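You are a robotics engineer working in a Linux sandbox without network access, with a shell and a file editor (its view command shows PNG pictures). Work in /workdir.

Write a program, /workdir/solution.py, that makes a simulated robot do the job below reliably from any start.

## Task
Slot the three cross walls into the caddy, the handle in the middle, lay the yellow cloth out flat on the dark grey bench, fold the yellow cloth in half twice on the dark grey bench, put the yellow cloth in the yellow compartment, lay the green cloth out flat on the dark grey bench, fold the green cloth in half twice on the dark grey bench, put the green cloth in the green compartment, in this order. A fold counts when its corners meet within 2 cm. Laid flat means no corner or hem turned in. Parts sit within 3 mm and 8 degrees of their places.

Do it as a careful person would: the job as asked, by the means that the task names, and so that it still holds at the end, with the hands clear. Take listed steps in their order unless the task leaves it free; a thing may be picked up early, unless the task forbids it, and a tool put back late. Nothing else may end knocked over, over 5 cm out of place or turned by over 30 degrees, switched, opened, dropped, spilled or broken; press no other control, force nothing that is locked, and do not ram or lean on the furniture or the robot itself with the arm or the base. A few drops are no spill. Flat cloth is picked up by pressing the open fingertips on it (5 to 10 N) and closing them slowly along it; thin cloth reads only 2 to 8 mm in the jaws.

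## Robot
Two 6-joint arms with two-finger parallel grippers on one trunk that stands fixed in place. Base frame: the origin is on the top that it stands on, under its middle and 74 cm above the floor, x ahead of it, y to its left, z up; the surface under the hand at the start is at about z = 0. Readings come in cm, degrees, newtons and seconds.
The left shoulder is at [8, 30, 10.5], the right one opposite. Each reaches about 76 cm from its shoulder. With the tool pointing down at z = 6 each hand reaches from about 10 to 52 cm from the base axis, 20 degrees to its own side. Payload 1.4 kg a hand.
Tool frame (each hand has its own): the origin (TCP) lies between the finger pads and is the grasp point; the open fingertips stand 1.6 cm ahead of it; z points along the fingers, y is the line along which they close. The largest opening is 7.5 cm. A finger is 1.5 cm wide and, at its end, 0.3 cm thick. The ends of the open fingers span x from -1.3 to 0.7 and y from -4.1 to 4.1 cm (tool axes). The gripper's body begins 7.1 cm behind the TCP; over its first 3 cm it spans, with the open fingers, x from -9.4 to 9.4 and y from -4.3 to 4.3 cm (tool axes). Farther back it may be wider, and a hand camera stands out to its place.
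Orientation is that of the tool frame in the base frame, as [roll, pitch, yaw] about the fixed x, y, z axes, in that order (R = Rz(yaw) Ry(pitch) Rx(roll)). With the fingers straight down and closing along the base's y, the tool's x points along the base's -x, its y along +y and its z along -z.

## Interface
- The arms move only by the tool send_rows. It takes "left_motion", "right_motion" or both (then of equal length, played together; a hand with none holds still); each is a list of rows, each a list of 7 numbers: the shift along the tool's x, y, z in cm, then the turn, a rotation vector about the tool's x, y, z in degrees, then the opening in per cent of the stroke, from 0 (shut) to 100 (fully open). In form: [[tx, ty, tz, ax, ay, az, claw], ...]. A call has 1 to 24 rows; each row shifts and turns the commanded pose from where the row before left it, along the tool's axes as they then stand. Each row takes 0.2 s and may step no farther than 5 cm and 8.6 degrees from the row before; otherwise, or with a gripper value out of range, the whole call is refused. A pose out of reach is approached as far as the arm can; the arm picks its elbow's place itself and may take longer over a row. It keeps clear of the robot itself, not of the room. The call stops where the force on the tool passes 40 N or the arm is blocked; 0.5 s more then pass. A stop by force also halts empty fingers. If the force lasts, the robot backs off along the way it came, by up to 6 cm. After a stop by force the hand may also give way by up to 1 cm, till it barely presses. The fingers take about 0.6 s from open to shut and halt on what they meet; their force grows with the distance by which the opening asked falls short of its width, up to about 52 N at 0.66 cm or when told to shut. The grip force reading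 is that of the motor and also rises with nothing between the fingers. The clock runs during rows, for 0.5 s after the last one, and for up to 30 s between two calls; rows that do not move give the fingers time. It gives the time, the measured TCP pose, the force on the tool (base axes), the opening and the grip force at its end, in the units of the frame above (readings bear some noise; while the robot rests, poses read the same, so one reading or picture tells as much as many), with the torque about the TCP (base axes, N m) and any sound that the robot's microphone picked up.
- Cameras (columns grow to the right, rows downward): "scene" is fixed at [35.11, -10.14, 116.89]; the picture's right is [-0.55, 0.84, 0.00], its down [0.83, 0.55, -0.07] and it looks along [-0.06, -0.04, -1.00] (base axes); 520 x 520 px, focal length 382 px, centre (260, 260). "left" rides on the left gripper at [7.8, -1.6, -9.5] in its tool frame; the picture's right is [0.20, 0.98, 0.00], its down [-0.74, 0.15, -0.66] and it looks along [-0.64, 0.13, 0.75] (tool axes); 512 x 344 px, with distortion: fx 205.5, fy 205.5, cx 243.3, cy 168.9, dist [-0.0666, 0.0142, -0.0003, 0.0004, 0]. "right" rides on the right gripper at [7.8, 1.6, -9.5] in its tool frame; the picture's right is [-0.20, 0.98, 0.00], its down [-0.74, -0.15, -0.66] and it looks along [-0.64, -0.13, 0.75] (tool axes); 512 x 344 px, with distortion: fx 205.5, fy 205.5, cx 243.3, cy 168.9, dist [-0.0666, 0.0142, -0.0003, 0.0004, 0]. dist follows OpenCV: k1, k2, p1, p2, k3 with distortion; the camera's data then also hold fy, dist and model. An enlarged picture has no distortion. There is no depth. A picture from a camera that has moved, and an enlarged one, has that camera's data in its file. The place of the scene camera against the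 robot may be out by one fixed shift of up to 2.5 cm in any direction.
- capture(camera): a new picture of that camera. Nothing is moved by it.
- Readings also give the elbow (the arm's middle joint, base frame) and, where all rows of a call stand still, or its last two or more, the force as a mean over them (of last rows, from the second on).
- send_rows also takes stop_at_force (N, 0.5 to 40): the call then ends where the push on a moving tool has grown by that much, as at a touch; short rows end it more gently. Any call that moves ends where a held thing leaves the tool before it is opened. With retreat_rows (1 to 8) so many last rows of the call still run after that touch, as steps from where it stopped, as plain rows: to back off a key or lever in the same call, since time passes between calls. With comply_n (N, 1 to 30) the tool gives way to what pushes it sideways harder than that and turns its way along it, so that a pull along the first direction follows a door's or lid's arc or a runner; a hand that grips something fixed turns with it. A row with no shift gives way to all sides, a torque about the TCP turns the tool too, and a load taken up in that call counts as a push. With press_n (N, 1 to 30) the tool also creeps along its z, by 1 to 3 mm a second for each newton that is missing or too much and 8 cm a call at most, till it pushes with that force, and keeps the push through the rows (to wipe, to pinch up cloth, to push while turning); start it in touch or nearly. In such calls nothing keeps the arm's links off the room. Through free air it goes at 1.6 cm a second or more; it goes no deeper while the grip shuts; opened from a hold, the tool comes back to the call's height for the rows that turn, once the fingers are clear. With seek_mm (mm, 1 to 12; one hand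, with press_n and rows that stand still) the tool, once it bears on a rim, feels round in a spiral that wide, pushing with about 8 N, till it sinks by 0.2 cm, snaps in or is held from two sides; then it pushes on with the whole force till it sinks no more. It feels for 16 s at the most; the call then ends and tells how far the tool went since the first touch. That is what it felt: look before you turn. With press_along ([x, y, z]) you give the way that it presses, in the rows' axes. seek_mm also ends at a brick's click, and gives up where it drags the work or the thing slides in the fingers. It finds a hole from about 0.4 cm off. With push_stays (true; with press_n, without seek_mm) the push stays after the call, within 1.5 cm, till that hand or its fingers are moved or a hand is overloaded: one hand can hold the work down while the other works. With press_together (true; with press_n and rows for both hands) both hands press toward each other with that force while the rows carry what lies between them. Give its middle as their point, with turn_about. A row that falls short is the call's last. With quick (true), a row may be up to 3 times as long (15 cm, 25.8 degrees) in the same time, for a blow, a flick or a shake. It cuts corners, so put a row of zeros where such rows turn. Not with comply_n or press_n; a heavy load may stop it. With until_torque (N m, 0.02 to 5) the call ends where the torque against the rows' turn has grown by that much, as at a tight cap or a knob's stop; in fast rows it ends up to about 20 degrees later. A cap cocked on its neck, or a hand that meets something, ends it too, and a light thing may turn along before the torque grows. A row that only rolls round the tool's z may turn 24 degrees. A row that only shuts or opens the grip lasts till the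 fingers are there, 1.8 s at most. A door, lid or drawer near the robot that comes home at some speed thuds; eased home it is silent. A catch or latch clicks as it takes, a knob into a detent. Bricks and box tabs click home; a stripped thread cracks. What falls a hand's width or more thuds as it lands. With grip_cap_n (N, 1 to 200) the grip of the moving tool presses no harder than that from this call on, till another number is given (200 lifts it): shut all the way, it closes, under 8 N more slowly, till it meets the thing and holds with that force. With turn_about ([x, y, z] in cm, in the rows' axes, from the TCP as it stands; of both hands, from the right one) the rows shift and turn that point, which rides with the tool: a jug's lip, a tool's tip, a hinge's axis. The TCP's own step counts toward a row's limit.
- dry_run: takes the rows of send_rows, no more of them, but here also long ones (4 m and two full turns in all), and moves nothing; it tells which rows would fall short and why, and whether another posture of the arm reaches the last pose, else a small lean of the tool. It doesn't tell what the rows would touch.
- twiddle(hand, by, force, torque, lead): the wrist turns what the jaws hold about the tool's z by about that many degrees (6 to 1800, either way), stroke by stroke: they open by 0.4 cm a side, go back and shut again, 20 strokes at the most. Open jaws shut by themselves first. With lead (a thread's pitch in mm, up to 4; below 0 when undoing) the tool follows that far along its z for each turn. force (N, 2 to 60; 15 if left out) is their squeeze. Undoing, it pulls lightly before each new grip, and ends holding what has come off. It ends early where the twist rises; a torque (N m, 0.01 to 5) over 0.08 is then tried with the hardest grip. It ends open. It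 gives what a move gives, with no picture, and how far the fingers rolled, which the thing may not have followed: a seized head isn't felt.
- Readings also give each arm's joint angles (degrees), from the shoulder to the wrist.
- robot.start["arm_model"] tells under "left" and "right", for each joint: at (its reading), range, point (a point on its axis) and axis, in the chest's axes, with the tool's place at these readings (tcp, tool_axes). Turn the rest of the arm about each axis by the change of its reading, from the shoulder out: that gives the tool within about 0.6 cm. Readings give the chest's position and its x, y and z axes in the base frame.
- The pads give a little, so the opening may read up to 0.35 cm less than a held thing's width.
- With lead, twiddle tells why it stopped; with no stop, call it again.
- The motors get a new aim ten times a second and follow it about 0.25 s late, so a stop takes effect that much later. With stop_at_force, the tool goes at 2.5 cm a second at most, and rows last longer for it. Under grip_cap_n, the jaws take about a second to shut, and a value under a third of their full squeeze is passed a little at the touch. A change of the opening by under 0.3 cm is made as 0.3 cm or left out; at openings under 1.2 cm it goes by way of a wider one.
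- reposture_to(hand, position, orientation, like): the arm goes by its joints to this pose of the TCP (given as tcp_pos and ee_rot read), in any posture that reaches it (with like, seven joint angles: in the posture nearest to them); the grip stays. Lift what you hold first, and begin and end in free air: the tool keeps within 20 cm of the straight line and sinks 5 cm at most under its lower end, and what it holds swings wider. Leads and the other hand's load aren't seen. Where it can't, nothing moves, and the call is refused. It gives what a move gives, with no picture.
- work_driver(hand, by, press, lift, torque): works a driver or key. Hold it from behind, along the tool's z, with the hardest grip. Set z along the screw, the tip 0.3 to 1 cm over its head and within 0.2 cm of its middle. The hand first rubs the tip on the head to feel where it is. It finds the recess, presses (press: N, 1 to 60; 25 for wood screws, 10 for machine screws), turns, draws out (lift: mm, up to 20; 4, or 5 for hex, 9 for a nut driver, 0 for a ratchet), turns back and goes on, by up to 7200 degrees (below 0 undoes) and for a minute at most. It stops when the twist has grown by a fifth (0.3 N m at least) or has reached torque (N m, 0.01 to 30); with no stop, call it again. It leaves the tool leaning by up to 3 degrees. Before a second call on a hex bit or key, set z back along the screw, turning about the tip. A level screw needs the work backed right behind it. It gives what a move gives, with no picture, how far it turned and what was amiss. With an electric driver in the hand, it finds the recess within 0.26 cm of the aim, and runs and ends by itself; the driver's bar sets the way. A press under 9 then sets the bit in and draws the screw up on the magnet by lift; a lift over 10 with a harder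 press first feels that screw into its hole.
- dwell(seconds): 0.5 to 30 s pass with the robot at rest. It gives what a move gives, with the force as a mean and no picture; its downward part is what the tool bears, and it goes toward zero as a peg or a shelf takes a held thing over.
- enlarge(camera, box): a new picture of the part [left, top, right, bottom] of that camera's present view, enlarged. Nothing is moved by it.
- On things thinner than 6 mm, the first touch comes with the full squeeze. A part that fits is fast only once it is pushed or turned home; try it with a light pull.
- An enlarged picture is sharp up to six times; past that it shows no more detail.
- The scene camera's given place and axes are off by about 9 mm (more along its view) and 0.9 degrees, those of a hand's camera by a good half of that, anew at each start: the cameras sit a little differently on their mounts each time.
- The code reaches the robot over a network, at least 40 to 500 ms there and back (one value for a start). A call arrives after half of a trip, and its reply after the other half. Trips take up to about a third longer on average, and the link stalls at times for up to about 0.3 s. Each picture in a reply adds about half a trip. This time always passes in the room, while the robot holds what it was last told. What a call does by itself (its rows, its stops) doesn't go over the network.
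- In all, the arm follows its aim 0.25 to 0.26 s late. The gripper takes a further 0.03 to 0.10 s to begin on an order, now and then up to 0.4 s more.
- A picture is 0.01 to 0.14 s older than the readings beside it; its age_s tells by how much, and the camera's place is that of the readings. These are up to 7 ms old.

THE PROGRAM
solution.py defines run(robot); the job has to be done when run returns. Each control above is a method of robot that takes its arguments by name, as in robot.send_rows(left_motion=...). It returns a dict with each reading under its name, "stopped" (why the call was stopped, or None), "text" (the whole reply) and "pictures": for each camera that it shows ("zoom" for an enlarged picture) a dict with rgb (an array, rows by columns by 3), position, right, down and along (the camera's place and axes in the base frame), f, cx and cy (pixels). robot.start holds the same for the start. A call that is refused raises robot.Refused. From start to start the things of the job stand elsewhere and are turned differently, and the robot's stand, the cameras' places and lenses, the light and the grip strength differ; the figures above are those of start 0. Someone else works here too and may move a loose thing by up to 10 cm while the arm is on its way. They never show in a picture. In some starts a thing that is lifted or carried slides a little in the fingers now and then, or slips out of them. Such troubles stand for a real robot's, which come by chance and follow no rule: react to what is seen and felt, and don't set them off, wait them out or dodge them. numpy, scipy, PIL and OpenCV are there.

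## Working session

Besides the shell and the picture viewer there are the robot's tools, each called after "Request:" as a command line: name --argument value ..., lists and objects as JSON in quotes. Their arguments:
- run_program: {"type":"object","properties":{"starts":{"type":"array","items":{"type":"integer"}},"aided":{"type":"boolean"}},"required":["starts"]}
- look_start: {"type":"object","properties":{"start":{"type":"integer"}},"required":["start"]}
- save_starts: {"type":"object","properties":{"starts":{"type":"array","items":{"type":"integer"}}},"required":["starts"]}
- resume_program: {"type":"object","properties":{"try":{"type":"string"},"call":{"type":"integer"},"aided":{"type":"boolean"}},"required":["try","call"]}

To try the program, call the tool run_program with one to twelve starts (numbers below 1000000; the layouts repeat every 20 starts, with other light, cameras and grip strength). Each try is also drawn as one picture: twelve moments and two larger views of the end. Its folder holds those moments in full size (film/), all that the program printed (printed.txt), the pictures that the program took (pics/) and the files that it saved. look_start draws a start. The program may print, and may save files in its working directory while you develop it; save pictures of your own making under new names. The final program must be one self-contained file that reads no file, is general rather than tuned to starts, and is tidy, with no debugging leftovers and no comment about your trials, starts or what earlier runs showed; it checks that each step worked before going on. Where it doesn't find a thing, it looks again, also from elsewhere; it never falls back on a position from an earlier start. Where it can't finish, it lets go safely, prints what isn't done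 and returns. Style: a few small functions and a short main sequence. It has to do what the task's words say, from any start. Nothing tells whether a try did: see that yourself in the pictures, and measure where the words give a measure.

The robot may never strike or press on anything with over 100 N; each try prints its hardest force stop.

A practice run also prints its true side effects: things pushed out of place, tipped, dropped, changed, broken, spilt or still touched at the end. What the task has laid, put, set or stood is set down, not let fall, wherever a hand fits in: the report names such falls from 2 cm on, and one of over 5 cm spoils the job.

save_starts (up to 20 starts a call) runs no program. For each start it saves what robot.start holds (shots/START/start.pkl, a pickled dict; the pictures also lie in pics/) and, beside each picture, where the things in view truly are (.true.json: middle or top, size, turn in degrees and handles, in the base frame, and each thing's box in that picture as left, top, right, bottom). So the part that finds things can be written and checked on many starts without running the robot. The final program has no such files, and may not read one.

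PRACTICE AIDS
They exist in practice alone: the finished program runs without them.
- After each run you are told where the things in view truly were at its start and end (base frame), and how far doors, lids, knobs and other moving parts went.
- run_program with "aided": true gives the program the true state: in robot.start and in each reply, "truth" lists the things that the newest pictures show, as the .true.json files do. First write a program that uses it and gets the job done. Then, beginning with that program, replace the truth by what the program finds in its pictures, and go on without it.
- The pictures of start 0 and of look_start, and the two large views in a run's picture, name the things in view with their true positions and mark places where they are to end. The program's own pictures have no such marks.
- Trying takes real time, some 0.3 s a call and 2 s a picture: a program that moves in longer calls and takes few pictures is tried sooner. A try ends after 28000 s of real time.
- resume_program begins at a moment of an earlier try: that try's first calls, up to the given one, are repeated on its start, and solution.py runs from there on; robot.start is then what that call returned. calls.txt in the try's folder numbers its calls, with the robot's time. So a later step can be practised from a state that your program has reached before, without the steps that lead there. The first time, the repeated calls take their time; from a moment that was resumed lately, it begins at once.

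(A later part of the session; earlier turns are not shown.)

```bash
cd /workdir; cat src/h_cloth.py
```

```text
# ---------------------------------------------------------------- seeing the cloths

SIDE, CELL = 28.2, .2
DIAGONALS = np.array([[1, 1, 0], [-1, 1, 0], [-1, -1, 0], [1, -1, 0.]])


class Patch(Placed):
    """A cloth's outline, with the rectangle round it, whose x lies within 45 degrees of `toward`."""

    def __init__(self, points, toward):
        self.points, self.area = points, len(points) * CELL ** 2
        middle, _, angle = cv2.minAreaRect(np.float32(points[:, :2]))
        self.angle = toward + wrap(angle - toward, 90)
        self.origin, self.axes = at(middle), turn(self.angle * UP)
        local = (points - self.origin) @ self.axes
        self.size = np.ptp(local, axis=0)[:2] + CELL
        reach = local @ DIAGONALS.T
        self.corners = np.array([points[r > r.max() - CELL].mean(0) for r in reach.T]) + CELL / 2 * DIAGONALS @ self.axes.T


def cloth_patch(cell, view, colour, toward):
    """The largest patch of this colour on the bench, or None."""
    grid = ground_grid((-25, -102), (62, 2), CELL, .15)
    mask = view.sample(grid, tints(view)[colour]) > .5
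    for body in (cell.caddy, cell.rest):
        mask &= ~within((grid - body.origin) @ body.axes, *(body.high.max(0)[:2] + 1.2)).astype(bool)
    labels, count = ndimage.label(ndimage.binary_opening(mask, iterations=2))
    sizes = np.bincount(labels.ravel(), minlength=2)[1:]
    if sizes.max() * CELL ** 2 < 40:
        return None
    return Patch(at([0, 0], -.15) + grid[ndimage.binary_fill_holes(labels == 1 + sizes.argmax())], toward)


def see_cloth(cell, colour, expected, toward=0.):
    """The cloth from above, with the arms out of the way of the place where it is expected."""
    for _ in range(3):
        if expected[1] < -42:
            cell.stand_aside(right=35, radius=36)
        else:
            cell.stand_aside()
        around = expected + 24 * DIAGONALS
        view = cell.overhead(None if expected[1] < -42 else around)
        patch = cloth_patch(cell, view, colour, toward) or cloth_patch(cell, cell.overhead(), colour, toward)
        if patch is None:
            expected = at([30, -85 - expected[1]])
        elif (patch.origin[1] < -42) == (expected[1] < -42):
            note(f'  see {colour} at {patch.origin[:2]} {patch.angle:.1f} size {patch.size} area {patch.area:.0f} {true_cloth(cell, colour, patch)}')  # dev
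            keep_patch(view, patch)  # dev
            return patch
        else:
            expected = patch.origin
    raise Trouble(f'the {colour} cloth was not found')


def sight_hem(cell, view, colour, corner, outward, inward, inset, doubt=2.5):
    """The point of the hem at `inset` from this corner, as a hand's picture shows it; if it does not, as expected."""
    expected = corner + inset * inward
    grid = ground_grid(np.minimum(corner, expected) - doubt - 1, np.maximum(corner, expected) + doubt + 1, .1, .2)
    labels, _ = ndimage.label(ndimage.binary_opening(view.sample(grid, tints(view)[colour]) > .5))
    points = grid[labels == 1 + np.argmax(np.bincount(labels.ravel(), minlength=2)[1:])] * [1, 1, 0]
    if len(points) < 100:
        return expected
    reach = points @ unit(outward - inward)
    tip = points[reach > reach.max() - .15].mean(0)
    band = points[abs((points - tip) @ inward - inset) < .5]
    found = tip + inset * inward + max((band - tip) @ outward, default=9) * outward
    ring = np.array([p + .5 * heading(a) for p in (tip, found) for a in range(0, 360, 45)])
    hidden = any((body.cast(view.origin, ring - view.origin)[0] < 1).any() for body in (cell.caddy, *cell.screens()))
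    im = view.rgb.copy(); [cv2.circle(im, tuple(int(x) for x in view.pixels(p + .2 * UP)), 3, (255, 0, 255), 1) for p in (tip, found)]; keep_image(im, 's')  # dev
    note(f'   hem {(found - expected)[:2]} hidden {hidden}')  # dev
    return expected if hidden or dist(found, expected) > doubt or not view.holds(view.pixels(ring)).all() else found


# ---------------------------------------------------------------- handling the cloths

PRESS, DEPTH, HELD = 8., 4.2, .1


def bear(arms, force):
    """Let the hands, which touch the bench, bear straight down with this force."""
    rows = {arm: [] for arm in arms}
    for arm in arms:
        for arm.push in np.linspace(arm.push, force, 5)[1:]:
            rows[arm] += arm.rows([(*arm.aim, arm.opening)])
    send(rows)


def press(spots):
    """Bring open fingertips down on the bench at a pose for each arm, till both fingers of each hand bear."""
    drive({arm: [raised(pose, 1.5)] for arm, pose in spots.items()}, step=2)
    settle(*spots, within=.15, tries=2)
    drive({arm: [pose] for arm, pose in spots.items()}, step=.5)
    for arm in spots: log(arm, 'touch')  # dev
    bear(spots, PRESS)
    rolls, last = dict.fromkeys(spots, 1.2), dict.fromkeys(spots, 0.)
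    for _ in range(6):
        plans = {}
        for arm in spots:
            (tip, axes), axis = arm.aim, unit(np.cross(UP, arm.aim[1][:, 1]))
            moment, lack = arm.read('moment') @ axis, PRESS - arm.read('wrist_force')[2]
            log(arm, f'level {moment:.2f} push {arm.push:.1f}')  # dev
            roll = np.sign(moment) * (abs(moment) > .016 * arm.opening and rolls[arm] > .4)
            rolls[arm] /= 2 if roll * last[arm] < 0 else 1
            if roll or lack > 2.5:
                arm.push = min(arm.push + np.clip(lack / 3, 0, 1.5), 1.6 * PRESS)
                plans[arm], last[arm] = [(tip - .03 * UP, turn(roll * rolls[arm] * axis) @ axes)], roll or last[arm]
        if not plans:
            break
        drive(plans)


def pinch(spots, way, opening):
    """Pin the cloth with one finger of each hand, and sweep its edge up with the other, which comes along `way`."""
    press(spots)
    shut = {arm: (tip + (opening / 2 - .05) * way, axes) for arm, (tip, axes) in spots.items()}
    try:
        drive({arm: [(at(pose[0], arm.aim[0][2]), None, 1.3)] for arm, pose in shut.items()}, grip=.35)
    except Slipped:
        pass
    for arm in spots:
        arm.opening = 0
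    for _ in range(2):
        with contextlib.suppress(Slipped):
            send({arm: [[0] * 7] for arm in spots})
            break
    for arm in spots: log(arm, 'pinched')  # dev
    held = {arm: (at(arm.pose[0], tip[2]), axes) for arm, (tip, axes) in spots.items()}
    bear(spots, 0)
    return held


def haul(plans, **how):
    """Move hands that hold cloth; layers that settle in the fingers stop the robot, which then goes on."""
    for _ in range(4):
        try:
            drive(plans, **how)
            plans = dict.fromkeys(plans, [])
        except Slipped:
            arm, stops = next(iter(plans.items()))
            nearest = int(np.argmin([np.linalg.norm(stop[0] - arm.aim[0]) for stop in stops]))
            plans = {arm: stops[nearest:] for arm, stops in plans.items()}
        if min(arm.width for arm in plans) < HELD:
            break
        if not any(plans.values()):
            return
    raise Slipped('the cloth is not in the fingers')


def fold_place(cell):
    return at([cell.right.base[0] + 26.5, cell.caddy.origin[1] - 16.5 - SIDE / 2])


def trail(patch, grip, path):
    """How far a cloth turns that is drawn along `path` by the point `grip`, given from its middle."""
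    turned = 0.
    for step in np.diff(path, axis=0):
        turned += np.degrees(np.cross(turn(turned * UP) @ grip, step)[2] / (patch.size @ patch.size / 14 + grip @ grip))
    return turned


def slide(cell, patch, goal, angle):
    """Draw the cloth to the goal by a fingertip, pressed on where that turns it to `angle` on the way."""
    arm, way, found = cell.right, unit(goal - patch.origin), []
    for x, y, quarter in itertools.product(np.linspace(-11, 11, 23), np.linspace(-11, 11, 23), (-90, 0, 90)):
        grip, by = patch.axes @ [x, y, 0], wrap(angle - patch.angle, 90) + quarter
        path = np.linspace(patch.origin + grip, goal + turn(by * UP) @ grip, 10)
        if grip @ way > 3 and abs(by) < 60 and all(19 < dist(p, arm.base) < 58 for p in path):
            found.append((abs(trail(patch, grip, path) - by) + abs(by) / 5 - grip @ way, len(found), path, by))
    if not found:
        raise Trouble('the cloth is out of reach')
    _, _, path, by = min(found)
    note(f' slide {patch.origin} -> {goal} by {by:.0f} cost {min(found)[0]:.0f} path {path[0]} {path[-1]}')  # dev
    yaw = bearing(path.mean(0) - arm.base)
    poses = [arm.reaching(p, arm.attitude(p, tool(yaw + turned))) for p, turned in zip(path, np.linspace(-by / 2, by / 2, 10))]
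    arm.move(*arm.route(*raised(poses[0], 2), 9, 0))
    arm.move(poses[0], step=.8)
    bear([arm], 4)
    log(arm, 'on')  # dev
    arm.move(*poses[1:], step=1.8)
    log(arm, 'slid')  # dev
    bear([arm], 0)
    arm.move((at(arm.pose[0], 6),), step=2)


def lay_flat(cell, colour):
    """Bring the cloth, flat and square, to where both hands reach it."""
    goal, expected = fold_place(cell), at([25, -62])
    for _ in range(5):
        patch = see_cloth(cell, colour, expected)
        if dist(patch.origin, goal) < 1.5 and abs(patch.angle) < 6:
            return patch
        expected = goal if patch.origin[0] > goal[0] - 6 else at([goal[0], patch.origin[1] + 4])
        (slide if dist(patch.origin, goal) > 6 else swivel)(cell, patch, expected, 0)
    raise Trouble(f'the {colour} cloth could not be laid flat')


def swivel(cell, patch, goal, angle):
    """Turn a cloth to this angle and bring it to the goal, under two pressed fingertips."""
    arm, by = cell.right, angle - patch.angle
    yaw = patch.angle + 90 * (patch.size[0] > 1.4 * patch.size[1])
    yaw += 180 * round((bearing(patch.origin - arm.base) - by / 2 - yaw) / 180)
    arm.move(*arm.route(patch.origin + 3 * UP, tool(yaw), 9, STROKE))
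    press({arm: (patch.origin + .1 * UP, tool(yaw))})
    (start, axes), more = arm.aim, by * 1.04
    arm.move((at([(start[0] + goal[0]) / 2, min(start[1], goal[1])], start[2]), turn(.8 * more * UP) @ axes),
             (at(goal, start[2]), turn(more * UP) @ axes), step=1.2, spin=3)
    log(arm, f'swivelled {by:.0f}')  # dev
    bear([arm], 0)
    arm.move((goal + 6 * UP,), step=2)


def arc(start, end, part):
    """The pose of a hand at this part of its way over from one pose to another."""
    run = end[0] - start[0]
    point = start[0] + run * (1 - np.cos(np.pi * part)) / 2 + .42 * np.linalg.norm(run) * np.sin(np.pi * part) * UP
    return point, turn(part * turn_of(end[1] @ start[1].T)) @ start[1]


def iron(hems, way, height):
    """Sweep a finger of each hand out to a pose on the hem, low enough to unroll it, and press it flat."""
    def stops(*steps):
        return {arm: [(tip + along * way + z * UP, turn(-5 * np.cross(UP, way)) @ axes, 3) for along, z in steps] for arm, (tip, axes) in hems.items()}

    drive(stops((-1.5, height), (.2, height)), step=.7)
    tr('swept', DEV['F'], hems, True)  # dev
    drive(stops((.8, .6), (.8, .3)), step=.3)
    bear(hems, PRESS)
    send({arm: [arm.row(inverse(arm.base, *arm.command))] * 5 for arm in hems})
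    bear(hems, 0)
    drive(stops((.8, 4.5)), step=1.5)
    tr('ironed', DEV['F'], hems, True)  # dev


def fold(cell, colour, patch, stances):
    """Take the far hem, carry it over and lay it on the near one. A stance is an inset, a yaw and a first and last lean."""
    par = DEV['par']; depth = par['depth']
    way, opening, arms = -patch.axes[:, 0], depth + .7, list(stances)
    inward = {arm: -arm.side * patch.axes[:, 1] for arm in arms}
    far, near = dict(zip(cell.arms, patch.corners[[0, 3]])), dict(zip(cell.arms, patch.corners[[1, 2]]))
    axes, last = ({arm: tool(patch.angle + stance[1], stance[k]) for arm, stance in stances.items()} for k in (2, 3))
    insets = {arm: stances[arm][0] * inward[arm] for arm in arms}

    def hem(arm, corner, outward, doubt=2.5):
        return sight_hem(cell, look(arm), colour, corner, outward, inward[arm], stances[arm][0], doubt)

    drive({arm: arm.route(*arm.reaching(far[arm] - 2.5 * inward[arm] + 8 * UP, arm.attitude(far[arm], axes[arm])), 10, opening) for arm in arms})
    drive({arm: [arm.reaching(far[arm] + insets[arm] - 1.3 * inward[arm] + 5.5 * UP, arm.attitude(far[arm], axes[arm]))] for arm in arms})
    starts = {arm: hem(arm, far[arm], -way) + stances[arm][2] / 90 * UP for arm in arms}
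    F = DEV['F'] = (patch.origin, patch.angle); tr('before', F); note('  stances', list(stances.values()))  # dev
    held = pinch({arm: (starts[arm] + (depth - opening / 2) * way, axes[arm]) for arm in arms}, way, opening)
    tr('pinched', F, arms, True)  # dev

    def landing(hems):
        ends = {arm: hems[arm] - (depth + .1 - par['beyond'][arm is cell.right]) * way + (.3 if arm is cell.left else 0) * UP - par['aside'] * np.cross(UP, way) for arm in arms}
        if len(arms) > 1:
            spread = (dist(*ends.values()) - dist(*[pose[0] for pose in held.values()]) - par['spread']) / 2
            ends = {arm: end + spread * inward[arm] for arm, end in ends.items()}
        return {arm: (end, turn(par['tilt'] * np.cross(UP, way)) @ last[arm]) for arm, end in ends.items()}

    def above(ends, *steps):
        return {arm: [(tip + along * way + z * UP, axes) for along, z in steps] for arm, (tip, axes) in ends.items()}

    hems = {arm: near[arm] - way + insets[arm] for arm in arms}
    ends = landing(hems)
    haul({arm: [arc(held[arm], ends[arm], part) for part in (.14, .28, .4, .5)] for arm in arms}, step=1.4)
    hems = {arm: hem(arm, hems[arm] - insets[arm], way, 6) for arm in arms}
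    tr('mid', F, arms, True)  # dev
    haul(above(landing(hems), *(((-7, 6.5), (-4.5, 4)) if par['flat'] else ((-6, 8), (-3, 6)))), step=1.2)
    hems = {arm: hem(arm, hems[arm] - insets[arm], way) for arm in arms}
    ends = landing(hems)
    tr('over', F)  # dev
    haul(above(ends, (-2, 1 + par['low']) if par['flat'] else (-.8, 3.5), (0, par['low'])), step=1.)
    tr('down', F, arms, True)  # dev
    drive({arm: [(tip + par['shift'] * way + (max(par['low'], 1.1) + par['tilt'] / 60) * UP, None, 3)] for arm, (tip, _) in ends.items()}, grip=.8)
    tr('opened', F, arms, True)  # dev
    ends = {arm: (tip + (depth + .1 - par['beyond'][arm is cell.right]) * way, last[arm]) for arm, (tip, _) in ends.items()}
    if par['inset'] > 3:
        iron(ends, way, 1.5)
        drive(above({arm: (tip - insets[arm] + 1.3 * inward[arm], axes) for arm, (tip, axes) in ends.items()}, (-7, 4.5), (-7, 1.5)), step=1.5)
    iron({arm: (tip - insets[arm] + 1.3 * inward[arm], axes) for arm, (tip, axes) in ends.items()}, way, par['sweep'])
    drive({arm: [(tip - 10 * way - 3 * inward[arm] + 11 * UP,)] for arm, (tip, _) in ends.items()}, step=2.5)
    patch = see_cloth(cell, colour, patch.origin)
    tr('done', F)  # dev
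    return patch


def fold_once(cell, colour, patch):
    """Pinch up the cloth's middle line at both ends, lift it till the halves hang together, and lay them down."""
    par = DEV['par']; opening = par['opening']
    arms, way = cell.arms, -patch.axes[:, 0]
    inward = {arm: -arm.side * patch.axes[:, 1] for arm in arms}
    sides = dict(zip(arms, (patch.corners[[0, 1]], patch.corners[[3, 2]])))
    axes = dict(zip(arms, (tool(patch.angle - 90, 20), tool(patch.angle - 90, 5))))

    def above(spots, *steps):
        return {arm: [(tip + along * way + z * UP - spread * inward[arm], turn(tilt * np.cross(UP, way)) @ axes[arm])
                      for along, z, tilt, spread in steps] for arm, (tip, _) in spots.items()}

    spots = {arm: (sides[arm].mean(0), axes[arm]) for arm in arms}
    drive({arm: arm.route(*stops[0], 10, opening) for arm, stops in above(spots, (0, 9, 0, 0)).items()})
    for arm in arms:
        view = look(arm)
        ends = [sight_hem(cell, view, colour, corner, end * way, inward[arm], .3) for corner, end in zip(sides[arm], (-1, 1))]
        spots[arm] = np.mean(ends, 0) + par['inset'] * inward[arm] + .1 * UP, axes[arm]
    F = DEV['F'] = (patch.origin, patch.angle); tr('before', F)  # dev
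    held, hang, s = pinch(spots, 0 * way, opening), (SIDE - opening) / 2, par['spread']
    tr('pinched', F, arms)  # dev
    haul(above(held, (0, 4, 0, s), (0, 8, 4, s), (-1, hang + 1.3, 10, s)), step=1.4)
    tr('hung', F, arms[:1])  # dev
    haul(above(held, (1, hang, 12, s), (6.5, hang - 3, 20, s), (11.5, 3, 20, s), (13.5, .8, 20, s)), step=1.2)
    tr('down', F)  # dev
    drive({arm: [(*stops[0], 3)] for arm, stops in above(held, (14.3, 1.2, 20, s)).items()}, grip=.8)
    drive(above(held, (14, 7, 10, 1), (6, 10, 5, 3)), step=2)
    patch = see_cloth(cell, colour, patch.origin)
    tr('done', F)  # dev
    return patch


def fold_twice(cell, colour, patch):
    place = at([cell.right.base[0] + 26, cell.caddy.origin[1] - 22.5])
    for _ in range(3):
        swivel(cell, patch, place, -90 * (patch.size[1] > patch.size[0]))
        patch = see_cloth(cell, colour, place)
        if abs(patch.angle) < 8 and dist(patch.origin, place) < 2:
            break
    par = DEV['par']
    return fold(cell, colour, patch, {cell.left: (1.8, -90, 33, 33), cell.right: (2.6, 90, 33, 33)} if par['hands'] == 2 else {cell.right: (par['inset'], 90, 5, 5)})


def put_in(cell, colour, patch):
    """Turn the cloth's fold toward its compartment, and draw it in by that over the side of the caddy."""
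    arm, middle = cell.right, cell.caddy.point((1 if colour == 'yellow' else -1) * PITCH / 2, 0, 0)
    yaw = wrap(bearing(cell.caddy.axes[:, 0]), 180)
    way = heading(yaw + 90)
    place = np.maximum(middle - 22.5 * way, [arm.base[0] + 12.5, -99, 0])
    swivel(cell, patch, place, yaw + 90)
    patch = see_cloth(cell, colour, place, yaw + 90)
    par = DEV['par']; DEPTH = par['depth']; back, opening = -patch.axes[:, 0], DEPTH + 1.3
    spot = patch.corners[[0, 3]].mean(0) + (DEPTH - opening / 2) * back + .1 * UP, tool(patch.angle - 90)
    arm.move(*arm.route(*raised(spot, 3), 10, opening))
    F = DEV['F'] = (patch.origin, patch.angle); tr('before', F)  # dev
    tip, axes = pinch({arm: spot}, back, opening)[arm]
    tr('pinched', F, [arm])  # dev
    haul({arm: [(tip + 2 * UP, axes), *[(middle + along * way + height * UP, turn(-tilt * heading(yaw)) @ tool(yaw))
                                        for along, height, tilt in ((-14, par['high'], 10), (-5, par['high'], 10), (0, 4 + (par['high'] - 6.5) / 2, 5), (4.4, 2.3, 0))]]}, step=1.2, spin=4)
    tr('laid', (middle, yaw + 90), [arm])  # dev
    arm.move((middle + 5.1 * way + 3 * UP, None, 3), grip=.8)
    arm.move((arm.aim[0] + 9 * UP,), step=1.5)
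    cell.stand_aside(); keep_image(cell.overhead(cell.caddy.corners()).rgb, 'e'); tr('done', (middle, yaw + 90))  # dev
```

```bash
cd /workdir; cat src/a_head.py src/b_arm.py src/f_cell.py src/z_dev.py
```

```text
"""Slot the cross walls into the caddy, then fold both cloths twice and put each in its compartment.

Lengths are in cm and angles in degrees, in the robot's base frame.
"""
import contextlib
import copy
import itertools

import cv2
import numpy as np
from scipy import ndimage, optimize
from scipy.spatial.transform import Rotation

X, Y, UP = np.eye(3)


class Trouble(Exception):
    """A step that cannot be done or did not work."""


class Stopped(Trouble):
    """A move that the robot cut short."""


class Lost(Trouble):
    """A thing that is not where it was thought to be."""


class Slipped(Stopped):
    """A held thing left the fingers."""


def unit(v):
    return np.asarray(v, float) / max(np.linalg.norm(v), 1e-9)


def heading(deg):
    return np.array([np.cos(np.radians(deg)), np.sin(np.radians(deg)), 0.])


def bearing(v):
    return np.degrees(np.arctan2(v[1], v[0]))


def wrap(deg, period=360):
    return (deg + period / 2) % period - period / 2


def at(p, z=0.):
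    return np.array([p[0], p[1], z], float)


def dist(p, q):
    return float(np.hypot(p[0] - q[0], p[1] - q[1]))


def turn(vector):
    return Rotation.from_rotvec(vector, degrees=True).as_matrix()


def turn_of(matrix):
    return Rotation.from_matrix(matrix).as_rotvec(degrees=True)


def tool(yaw, lean=0.):
    """Tool axes with the fingers leaning by `lean` toward `yaw`, the camera behind them."""
    c, s = np.cos(np.radians(lean)), np.sin(np.radians(lean))
    ahead = heading(yaw)
    return np.column_stack([-c * ahead - s * UP, np.cross(UP, ahead), s * ahead - c * UP])


ORIGIN = np.zeros(3), np.eye(3)


def carried(pose, start, end):
    """Where a pose (point, axes) gets to when it rides along from pose `start` to pose `end`."""
    twist = end[1] @ start[1].T
    return end[0] + twist @ (pose[0] - start[0]), twist @ pose[1]


def raised(pose, by):
    return pose[0] + by * UP, pose[1]


class Placed:
    """Something with an `origin` and `axes`."""

    @property
    def pose(self):
        return self.origin, self.axes

    def placed(self, origin, axes):
        other = copy.copy(self)
        other.origin, other.axes = np.array(origin, float), axes
        return other

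    def carried(self, start, end):
        return self.placed(*carried(self.pose, start, end))


# ---------------------------------------------------------------- arms

LINKS = np.array([26.4, 25.22, 7.4])
SHOULDER, HAND, HAND_OFFSET, TIP, STROKE, ELBOW_BEND = 2., 16.63, 4.4, 1.6, 7.5, 13.77
JOINT_LOW = np.array([-145, -88, ELBOW_BEND, -88, -88, -118])
JOINT_HIGH = np.array([145, 118, 175, 88, 88, 118])
GIVE = np.array([.41, .41, .41, 3.3, 3.3, 3.3])  # degrees that a joint yields to 1 N cm per degree
SAG = np.array([[0, 0, 0], [.13, .08, .03], [0, .06, .02], [0, 0, .25], [0, 0, 0], [0, 0, 0]])


def link_angles(q):
    return np.radians([q[1], q[1] + q[2] - ELBOW_BEND, q[1] + q[2] + q[3]])


def forward(base, q):
    """The fingertip point and tool axes at these joint angles."""
    angles = link_angles(q)
    wrist = base + (SHOULDER + LINKS @ np.sin(angles)) * heading(q[0]) + LINKS @ np.cos(angles) * UP
    axes = turn(q[0] * UP) @ Rotation.from_euler('YXZ', [q[1] + q[2] + q[3], -q[4], q[5]], degrees=True).as_matrix()
    return wrist + axes @ [HAND_OFFSET, 0, HAND + TIP], axes


def inverse(base, tip, axes):
    """The joint angles for a pose; a point too far away gives a straight elbow."""
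    upper, fore, link = LINKS
    z, wrist = axes[:, 2], tip - axes @ [HAND_OFFSET, 0, HAND + TIP] - base
    out = unit(at(wrist))
    pitch = np.arctan2(z @ out, z[2]) % (2 * np.pi)
    a, b = wrist @ out - SHOULDER - link * np.sin(pitch), wrist[2] - link * np.cos(pitch)
    elbow = np.arccos(np.clip((a * a + b * b - upper ** 2 - fore ** 2) / (2 * upper * fore), -1, 1))
    shoulder = np.arctan2(a, b) - np.arctan2(fore * np.sin(elbow), upper + fore * np.cos(elbow))
    x = np.cos(pitch) * out - np.sin(pitch) * UP
    q = np.degrees([np.arctan2(out[1], out[0]), shoulder, elbow, pitch - shoulder - elbow,
                    np.arcsin(z[1] * out[0] - z[0] * out[1]), np.arctan2(-axes[:, 1] @ x, axes[:, 0] @ x)])
    return q + [0, 0, ELBOW_BEND, -ELBOW_BEND, 0, 0]


def trailing(q, side):
    """How far each joint stays behind its command: by its load, and by its friction in the way it turns."""
    reach = LINKS @ np.sin(link_angles(q))
    return (np.array([.12 * side, -.13 - .006 * reach, -.04, 0, .007 * q[4], .14 * side]),
            np.array([.33, .1 + .029 * reach, .92, .95, .95, .82]))


class Arm:
    """One arm. A pose is (fingertip point, tool axes) as it truly is, once `error` has been measured."""

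    def __init__(self, robot, name):
        self.robot, self.name, self.reply = robot, name, robot.start
        self.side = 1 if name == 'left' else -1
        self.base = np.array([6., 30. * self.side, 10.5])
        self.error = np.zeros(15)  # joint offsets, shift of the base, shift and turn of the camera
        self.opening, self.push = self.width, 0.  # push: the force with which it is to bear down
        self.eye = View(robot.start['pictures'][name]).carried(self.reading, ORIGIN)
        self.anchor()

    def read(self, what):
        return np.array(self.reply[f'{self.name}_{what}'])

    @property
    def width(self):
        return float(self.read('gripper_width'))

    @property
    def reading(self):
        axes = Rotation.from_euler('xyz', self.read('ee_rot'), degrees=True).as_matrix()
        return self.read('tcp_pos') + TIP * axes[:, 2], axes

    @property
    def pose(self):
        return self.true(self.reading)

    def true(self, reading):
        q = inverse(self.base, *reading)
        return forward(self.base + self.error[6:9], q + self.error[:6] + SAG @ np.sin(link_angles(q)))

    def joints(self, tip, axes):
        """What the joints read at a true pose."""
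        q = inverse(self.base + self.error[6:9], tip, axes)
        return q - self.error[:6] - SAG @ np.sin(link_angles(q))

    def margin(self, tip, axes):
        """Degrees left to the nearest joint limit."""
        q = self.joints(tip, axes)
        return min((q - JOINT_LOW).min(), (JOINT_HIGH - q).min(), q[2] - ELBOW_BEND - 10)

    def anchor(self):
        """Make the commanded pose a known one: the present pose."""
        tip, axes = self.command = self.reading
        self.aim, self.lead, self.push = self.pose, np.zeros(6), 0.
        try:
            self.reply = self.robot.reposture_to(
                hand=self.name, position=(tip - TIP * axes[:, 2]).tolist(),
                orientation=Rotation.from_matrix(axes).as_euler('xyz', degrees=True).tolist())
        except self.robot.Refused:
            pass

    def attitude(self, tip, axes):
        """The tool's lean outward, lean sideways and roll, as seen from the arm's base."""
        local = turn([0, -180, 0]) @ turn(-bearing(tip - self.base) * UP) @ axes
        return Rotation.from_matrix(local).as_euler('YXZ', degrees=True) * [-1, 1, 1]

    def reaching(self, tip, attitude):
        """The pose with this attitude, leant farther out and rolled back where the joints need it."""
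        out, side, roll = attitude
        while out < 80:
            axes = turn(bearing(tip - self.base) * UP) @ Rotation.from_euler(
                'YXZ', [180 - out, side, roll], degrees=True).as_matrix()
            q = self.joints(tip, axes)
            if abs(q[5]) > JOINT_HIGH[5] - 2 and abs(roll) > 1:
                roll -= np.sign(roll)
            elif q[3] > JOINT_HIGH[3] - 2 or q[2] < ELBOW_BEND + 12:
                out += .5
            elif self.margin(tip, axes) > 1.9:
                return tip, axes
            else:
                break
        raise Trouble(f'the {self.name} hand cannot reach {tip.round(1)}')

    def between(self, start, end, count):
        """Poses and openings along the straight line between two stops."""
        a, b = self.attitude(*start[:2]), self.attitude(*end[:2])
        return [(*self.reaching(start[0] + t * (end[0] - start[0]), a + t * (b - a)), start[2] + t * (end[2] - start[2]))
                for t in np.arange(1, count + 1) / count]

    def row(self, q):
        """The row that takes the commanded pose to these joint readings."""
        (p, a), (r, b) = self.command, forward(self.base, np.clip(q, JOINT_LOW + .5, JOINT_HIGH - .5))
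        self.command = r, b
        shift = a.T @ (r - TIP * b[:, 2] - p + TIP * a[:, 2])
        return [*shift.tolist(), *turn_of(a.T @ b).tolist(), float(np.clip(100 * self.opening / STROKE, 0, 100))]

    def rows(self, poses):
        """Rows through the poses; each joint is led by its dead band in the way it turns."""
        rows, last = [], self.joints(*self.aim)
        for tip, axes, self.opening in poses:
            q = self.joints(tip, axes)
            load, band = trailing(q, self.side)
            self.lead = self.lead + np.clip(np.clip(self.lead + 8 * (q - last), -band, band) - self.lead, -1, 1)
            rise = np.array([forward(self.base, q + step)[0][2] - forward(self.base, q - step)[0][2] for step in np.eye(6) / 2])
            rows.append(self.row(q + load + self.lead - self.push * GIVE * rise))
            last, self.aim = q, (tip, axes)
        return rows

    def move(self, *stops, **how):
        drive({self: stops}, **how)

    def route(self, tip, axes, height, opening=None):
        """Stops that lead up to `height`, round the arm's base and down to the pose."""
        start = self.aim[0]
        ends = np.array([[dist(p, self.base), bearing(p - self.base), *self.attitude(p, a)]
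                         for p, a in (self.aim, (tip, axes))])
        stops = [(at(start, max(start[2], height)),)]
        for t in np.linspace(0, 1, max(4, int(np.ptp(ends[:, 1]) / 20)))[1:]:
            radius, angle, *attitude = ends[0] + t * (ends[1] - ends[0])
            z = max(height, start[2] + t * (tip[2] - start[2]))
            stops.append((*self.reaching(at(self.base + radius * heading(angle), z), attitude), opening))
        return stops + [(tip, axes)]


def send(rows, **options):
    """Play rows for one arm or both; a stop leaves the commanded pose unknown, so it is set anew."""
    arms = list(rows)
    for i in range(0, len(rows[arms[0]]), 24):
        reply = arms[0].robot.send_rows(**{a.name + '_motion': rows[a][i:i + 24] for a in arms}, **options)
        for arm in arms:
            arm.reply = reply
        if reply['stopped'] or 'out of reach' in reply['text']:
            for arm in arms:
                arm.opening = rows[arm][i][6] * STROKE / 100
                arm.anchor()
            why = str(reply['stopped'] or 'a pose was out of reach')
            raise (Slipped if 'left the tool' in why else Stopped)(why)


def drive(plans, step=3.4, spin=6., grip=2.5, **options):
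    """Move arms together through stops (tip, axes, opening); None keeps what was before."""
    paths = {arm: [(*arm.aim, arm.opening)] for arm in plans}
    for stops in itertools.zip_longest(*plans.values(), fillvalue=()):
        ends = {arm: tuple(old if new is None else new for old, new in zip(paths[arm][-1], (*stop, None, None, None)))
                for arm, stop in zip(plans, stops)}
        count = 1
        while True:
            legs = {arm: arm.between(paths[arm][-1], ends[arm], count) for arm in plans}
            need = max(max(np.linalg.norm(b[0] - a[0]) / step, np.linalg.norm(turn_of(a[1].T @ b[1])) / spin,
                           abs(b[2] - a[2]) / grip)
                       for arm in plans for a, b in zip(paths[arm][-1:] + legs[arm], legs[arm]))
            if need <= 1.001 or count > 150:
                break
            count = int(np.ceil(count * need - .001))
        for arm in plans:
            paths[arm] += legs[arm]
    send({arm: arm.rows(paths[arm][1:]) for arm in plans}, **options)


def settle(*arms, within=.15, tries=3):
    """Work the arms, in free air, up to the poses they were aimed at."""
    for _ in range(tries):
        rows = {}
        for arm in arms:
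            off, twist = arm.aim[0] - arm.pose[0], turn_of(arm.aim[1] @ arm.pose[1].T)
            if np.linalg.norm(off) < within and np.linalg.norm(twist) < 4 * within:
                continue
            goal, now, start = arm.joints(*arm.aim), arm.joints(*arm.pose), inverse(arm.base, *arm.command)
            load, band = trailing(goal, arm.side)
            lag, way = start - now - load, np.sign(goal - now)
            arm.lead = np.where(abs(goal - now) > .12, way * np.clip(way * lag, band, 2.2 * band), .5 * lag)
            rows[arm] = [arm.row(start + t * (goal + load + arm.lead - start)) for t in (.5, 1, 1)]
        if not rows:
            return
        send(rows)


class Cell:
    """The robot and what it knows of the things on the bench."""

    def __init__(self, robot):
        self.robot = robot
        self.arms = self.left, self.right = Arm(robot, 'left'), Arm(robot, 'right')
        self.scene = self.given = View(robot.start['pictures']['scene'])
        self.caddy = self.rest = self.watched = None  # watched: the caddy as the left camera sees it
        self.waiting, self.slotted = list(PLACES), []  # the walls in the rest and in the caddy

    def overhead(self, points=None):
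        """A new picture from the scene camera, enlarged round the points."""
        view = capture(self.robot, 'scene') if points is None else enlarge(self.robot, 'scene', self.scene, points)
        return view.carried(self.given.pose, self.scene.pose)

    def stand_aside(self, right=-65., left=-5., radius=25.):
        """Draw the hands in toward these bearings from their bases."""
        drive({arm: arm.route(*arm.reaching(at(arm.base + radius * heading(angle), 14), (5, 0, 0)), 13)
               for arm, angle in zip(self.arms, (left, right))})

    def slot(self, index, flip=0):
        """The wall for a slot (-1, 0 or 1) at its place."""
        wall = END_WALL if index else HANDLE_WALL
        return wall.placed(self.caddy.point(index * PITCH, 0, .5), self.caddy.axes @ turn((90 + flip) * UP))

    def screens(self):
        """What may hide a thing from a camera."""
        return [hand_of(arm) for arm in self.arms] + [self.slot(index) for index in self.slotted]

    def locate(self, view, body, others=(), shift=1., turn_by=2.5):
        """The thing on the bench where this picture shows it."""
        found, share = fit(view, body, on_bench(body, shift, turn_by, .25, .4), [*self.screens(), *others])
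        note(f'   locate share {share:.2f} moved {found.origin - body.origin} {turn_of(found.axes @ body.axes.T)}')  # dev
        keep(view, [found], self.screens() + list(others))  # dev
        if share < SEEN:
            raise Lost('a part is not where it was')
        return found

    def search(self, what, spot):
        """What `spot` finds in a scene picture, with the arms out of the way here or there."""
        for right, left in ((-65, -5), (-100, 30), (10, -5)):
            self.stand_aside(right, left)
            found = spot(self.overhead())
            if found is not None:
                return found
        raise Trouble(f'{what} was not found')

    def find_caddy(self):
        rough = self.search('the caddy', spot_caddy)
        self.caddy = upright(self.locate(self.overhead(rough.corners()), rough, turn_by=4))

    def find_rest(self):
        self.rest = self.search('the wall rest', lambda view: spot_rest(view, self.caddy, self.waiting))

    def persist(self, step, *what):
        """Do a step; if it fails, lift the hands, look anew where things are and try again."""
        for _ in range(2):
            try:
                return step(self, *what)
            except (Trouble, self.robot.Refused) as trouble:
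                note('RETRY', step.__name__, repr(trouble))  # dev
                self.lift_hands()
                self.find_caddy()
                self.find_rest()
        return step(self, *what)

    def lift_hands(self):
        for arm in self.arms:
            arm.anchor()
            arm.move((at(arm.aim[0], max(arm.aim[0][2], 12)),), step=1.5)


def survey(cell):
    """Measure, on the caddy, how far the arms and the cameras are off."""
    for attempt in range(3):
        rough = (attempt == 0 and spot_caddy(cell.scene)) or cell.search('the caddy', spot_caddy)
        rough, _ = fit(cell.overhead() if attempt else cell.scene, rough, on_bench(rough, 1.5, 3, 2, .6))
        seen, share = fit(cell.overhead(rough.corners()), rough, on_bench(rough, .4, 1, 1.5, .6))
        sightings = []
        for toward, lean in ((115, 15), (80, 40), (40, 10)):
            drive({arm: arm.route(*viewpoint(arm, seen.edges(6)[0], lambda way: -abs(wrap(bearing(way) + arm.side * toward)) / 60,
                                             [lean]), 13) for arm in cell.arms})
            sightings += [Sighting(arm, capture(cell.robot, arm.name), upright(seen)) for arm in cell.arms]
        cell.caddy, misfits = solve_errors(cell.arms, sightings, upright(seen))
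        note(f'survey share {share:.2f} {A(*[s.share for s in sightings])} misfits {A(*misfits)} caddy {cell.caddy.origin} {turn_of(cell.caddy.axes)[2]:.2f}')  # dev
        for arm in cell.arms:
            arm.aim = arm.pose
            note(f'   {arm.name} {arm.error}')  # dev
        if share > SEEN and sorted(misfits)[-2] < 4:
            cell.scene = cell.scene.carried(seen.pose, cell.caddy.pose)
            return
    raise Trouble('the cameras do not agree on the caddy')
import time, pickle, builtins, traceback
np.set_printoptions(precision=2, suppress=True, linewidth=200)
T0=time.time(); DEV={'n':0,'truth':{},'t':0,'calls':0}
def note(*a): builtins.print(*a,file=open('log.txt','a'))
def A(*v): return np.array(v,float)
class Spy:
    def __init__(s,robot): s.r=robot; s.start=robot.start; s.Refused=robot.Refused; s.see(robot.start)
    def see(s,r):
        if r.get('truth') is not None and r.get('pictures'):
            DEV['truth']=r['truth']
            for t in r['truth']:
                if t['name'] in ('cloth caddy','wall rest'):
                    now=np.r_[t['centre'][:2],t['yaw']]; old=DEV.setdefault(t['name'],now)
                    if dist(now,old)>.45 or abs(wrap(now[2]-old[2]))>1.5: note('   SHIFT',t['name'],old,now,'call',DEV['calls']); DEV[t['name']]=now
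        DEV['t']=r.get('t',DEV['t'])
    def __getattr__(s,k):
        def f(**kw):
            DEV['calls']+=1
            r=getattr(s.r,k)(**kw); s.see(r)
            if r.get('stopped'): note('   STOP',DEV['calls'],str(r['stopped'])[:150])
            if 'out of reach' in r.get('text',''): note('   TEXT',DEV['calls'],[l[:500] for l in r['text'].split('\n') if 'reach' in l])
            return r
        return f
def log(a,what=''):
    p,R=a.pose
    note(f"  {what} {a.name[0]} t={DEV['t']} c={DEV['calls']} real={time.time()-T0:.0f} tip={p} d={p-a.aim[0]} dR={turn_of(R@a.aim[1].T).round(1)} F={a.read('wrist_force')} w={a.width}")
def things(name): return [t for t in DEV['truth'] if t['name']==name]
def true_wall(cell,goal):
    W=things('end wall')+things('handle wall'); C=things('cloth caddy')
    if not W or not C: return None
    w=min(W,key=lambda t:dist(t['centre'],goal.origin)); c=C[0]; R=turn(wrap(c['yaw']-90,180)*UP)
    d=(A(*w['centre'])-at(c['centre']))@R; d[0]=wrap(d[0],PITCH); d[2]-=.5+w['size'][2]/2
    return f"{d} yaw {wrap(w['yaw']-c['yaw'],180):.0f} tilt {w['tilt']} z {w['foot_top_z']} caddy {c['centre'][:2]} {c['yaw']}"
def keep_image(im,tag=''):
    DEV['n']+=1; cv2.imwrite(f"k{DEV['n']:03d}_{DEV['calls']}{tag}.jpg",np.ascontiguousarray(im[...,::-1]))
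def keep(v,bodies,others=()):
    im=v.rgb.copy()
    for b in bodies:
        for u in outline(v,b,list(others),.4)[1]:
            x,y=u.round().astype(int); im[y,x]=(255,0,255)
    keep_image(im)
def safe(f,*a,**k):
    try: return f(*a,**k)
    except Trouble as e: note('   TROUBLE',e)
def true_cloth(cell,colour,patch=None):
    T=things(colour+' cloth'); C=things('cloth caddy') or [DEV.get('cad')]
    if not T: return 'unseen'
    c=DEV['cad']=C[0]; t=T[0]
    P=np.array([carried((A(*p),np.eye(3)),(at(c['centre']),turn(wrap(c['yaw']-90,180)*UP)),cell.caddy.pose)[0] for p in t['own_corners']])
    D=sorted(np.linalg.norm(a-b) for a,b in itertools.combinations(P,2))
    s=f"TRUE open {t['lies_open']} top {t['top_z']} d {A(*D).round(1)} corners {' '.join(str(p.round(1)) for p in P)}"
    if patch is not None and D[0]>20: s+=f" err {A(*[min(dist(p,q) for p in P) for q in patch.corners]).round(1)}"
    return s
def keep_patch(v,patch):
    g=ground_grid(patch.origin-22,patch.origin+22,.11)[::-1,::-1]; im=v.sample(g)
    for c in patch.corners: cv2.circle(im,tuple(int(x) for x in ((g[0,0]-c)[1::-1]/.11)),3,(255,0,255),1)
    keep_image(im,'c')
class _P(pickle.Pickler):
    def persistent_id(s,o):
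        if isinstance(o,type) and globals().get(o.__name__) is o: return o.__name__
        if isinstance(o,Spy): return 'ROBOT'
def _new(c): return c.__new__(c)
class _P2(_P):
    def reducer_override(s,o):
        if not isinstance(o,type) and globals().get(type(o).__name__) is type(o): return (object.__new__,(type(o),),o.__dict__)
        return NotImplemented
def mark(cell,name,**extra):
    note(f"## {name} call {DEV['calls']+DEV.get('base',0)} t={DEV['t']}")
    with open(f'cp_{name}.pkl','wb') as f: _P2(f).dump((cell,extra,DEV['calls']+DEV.get('base',0),DEV.get('cad')))
def restore(robot,run,name):
    spy=Spy(robot)
    class U(pickle.Unpickler):
        def persistent_load(s,k): return spy if k=='ROBOT' else globals()[k]
    import glob
    cell,extra,DEV['base'],DEV['cad']=U(open(f'/workdir/runs/{run}/cp_{name}.pkl','rb')).load()
    for a in cell.arms: a.__dict__.setdefault('push',0.)
    DEV["cell"]=cell; return cell,extra
def true_corners(cell,colour):
    T=things(colour+' cloth'); C=things('cloth caddy') or [DEV.get('cad')]
    if not T: return None
    c=DEV['cad']=C[0]
    return np.array([carried((A(*p),np.eye(3)),(at(c['centre']),turn(wrap(c['yaw']-90,180)*UP)),cell.caddy.pose)[0] for p in T[0]['own_corners']])
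def zoom(arm,tag):
    p=arm.pose[0]; keep_image(look(arm,np.array([p+A(x,y,z) for x in (-7,7) for y in (-4,4) for z in (-3,3)])).rgb,tag)
def tr(tag,frame,arms=(),close=False):
    import json
    cell=DEV['cell']; colour=DEV['colour']
    for a in arms:
        if close and len(arms)>1: zoom(a,tag[:2]+a.name[0])
        else: keep_image(look(a).rgb,tag[:2]+a.name[0])
    if not things(colour+' cloth'): cell.overhead()
    P=true_corners(cell,colour)
    if P is None: return note('  ',tag,'unseen')
    T=turn(frame[1]*UP); P=(P-at(frame[0]))@T
    D=sorted(np.linalg.norm(a-b) for a,b in itertools.combinations(P,2))
    note(f"   {tag:8s} w {A(*[a.width for a in cell.arms])} d {A(*D).round(1)} P {' '.join(str(p.round(1)) for p in P)}")
    d=dict(tag=tag,stage=DEV.get('stage'),colour=colour,par=DEV.get('par'),n=DEV['n'],P=P,tips=[(a.pose[0]-at(frame[0]))@T for a in cell.arms],w=[a.width for a in cell.arms],top=things(colour+' cloth')[0]['top_z'])
    open('rec.jsonl','a').write(json.dumps(d,default=lambda o:np.round(o,2).tolist())+'\n')
def resume(robot,runs):
    import glob,re
    t=robot.start['t']; c=[]
    for r in runs:
        for f in glob.glob(f'/workdir/runs/{r}_start*/log.txt'):
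            for m in re.finditer(r'^## (\S+) call (\d+) t=(\S+)',open(f).read(),re.M): c.append((abs(float(m[3])-t),f.split('/')[-2],m[1]))
    _,run,name=min(c); note('resumed',run,name,t,_)
    cell,extra=restore(robot,run,name); DEV['colour']='green' if 'green' in name else 'yellow'
    return cell,extra,run,name
```

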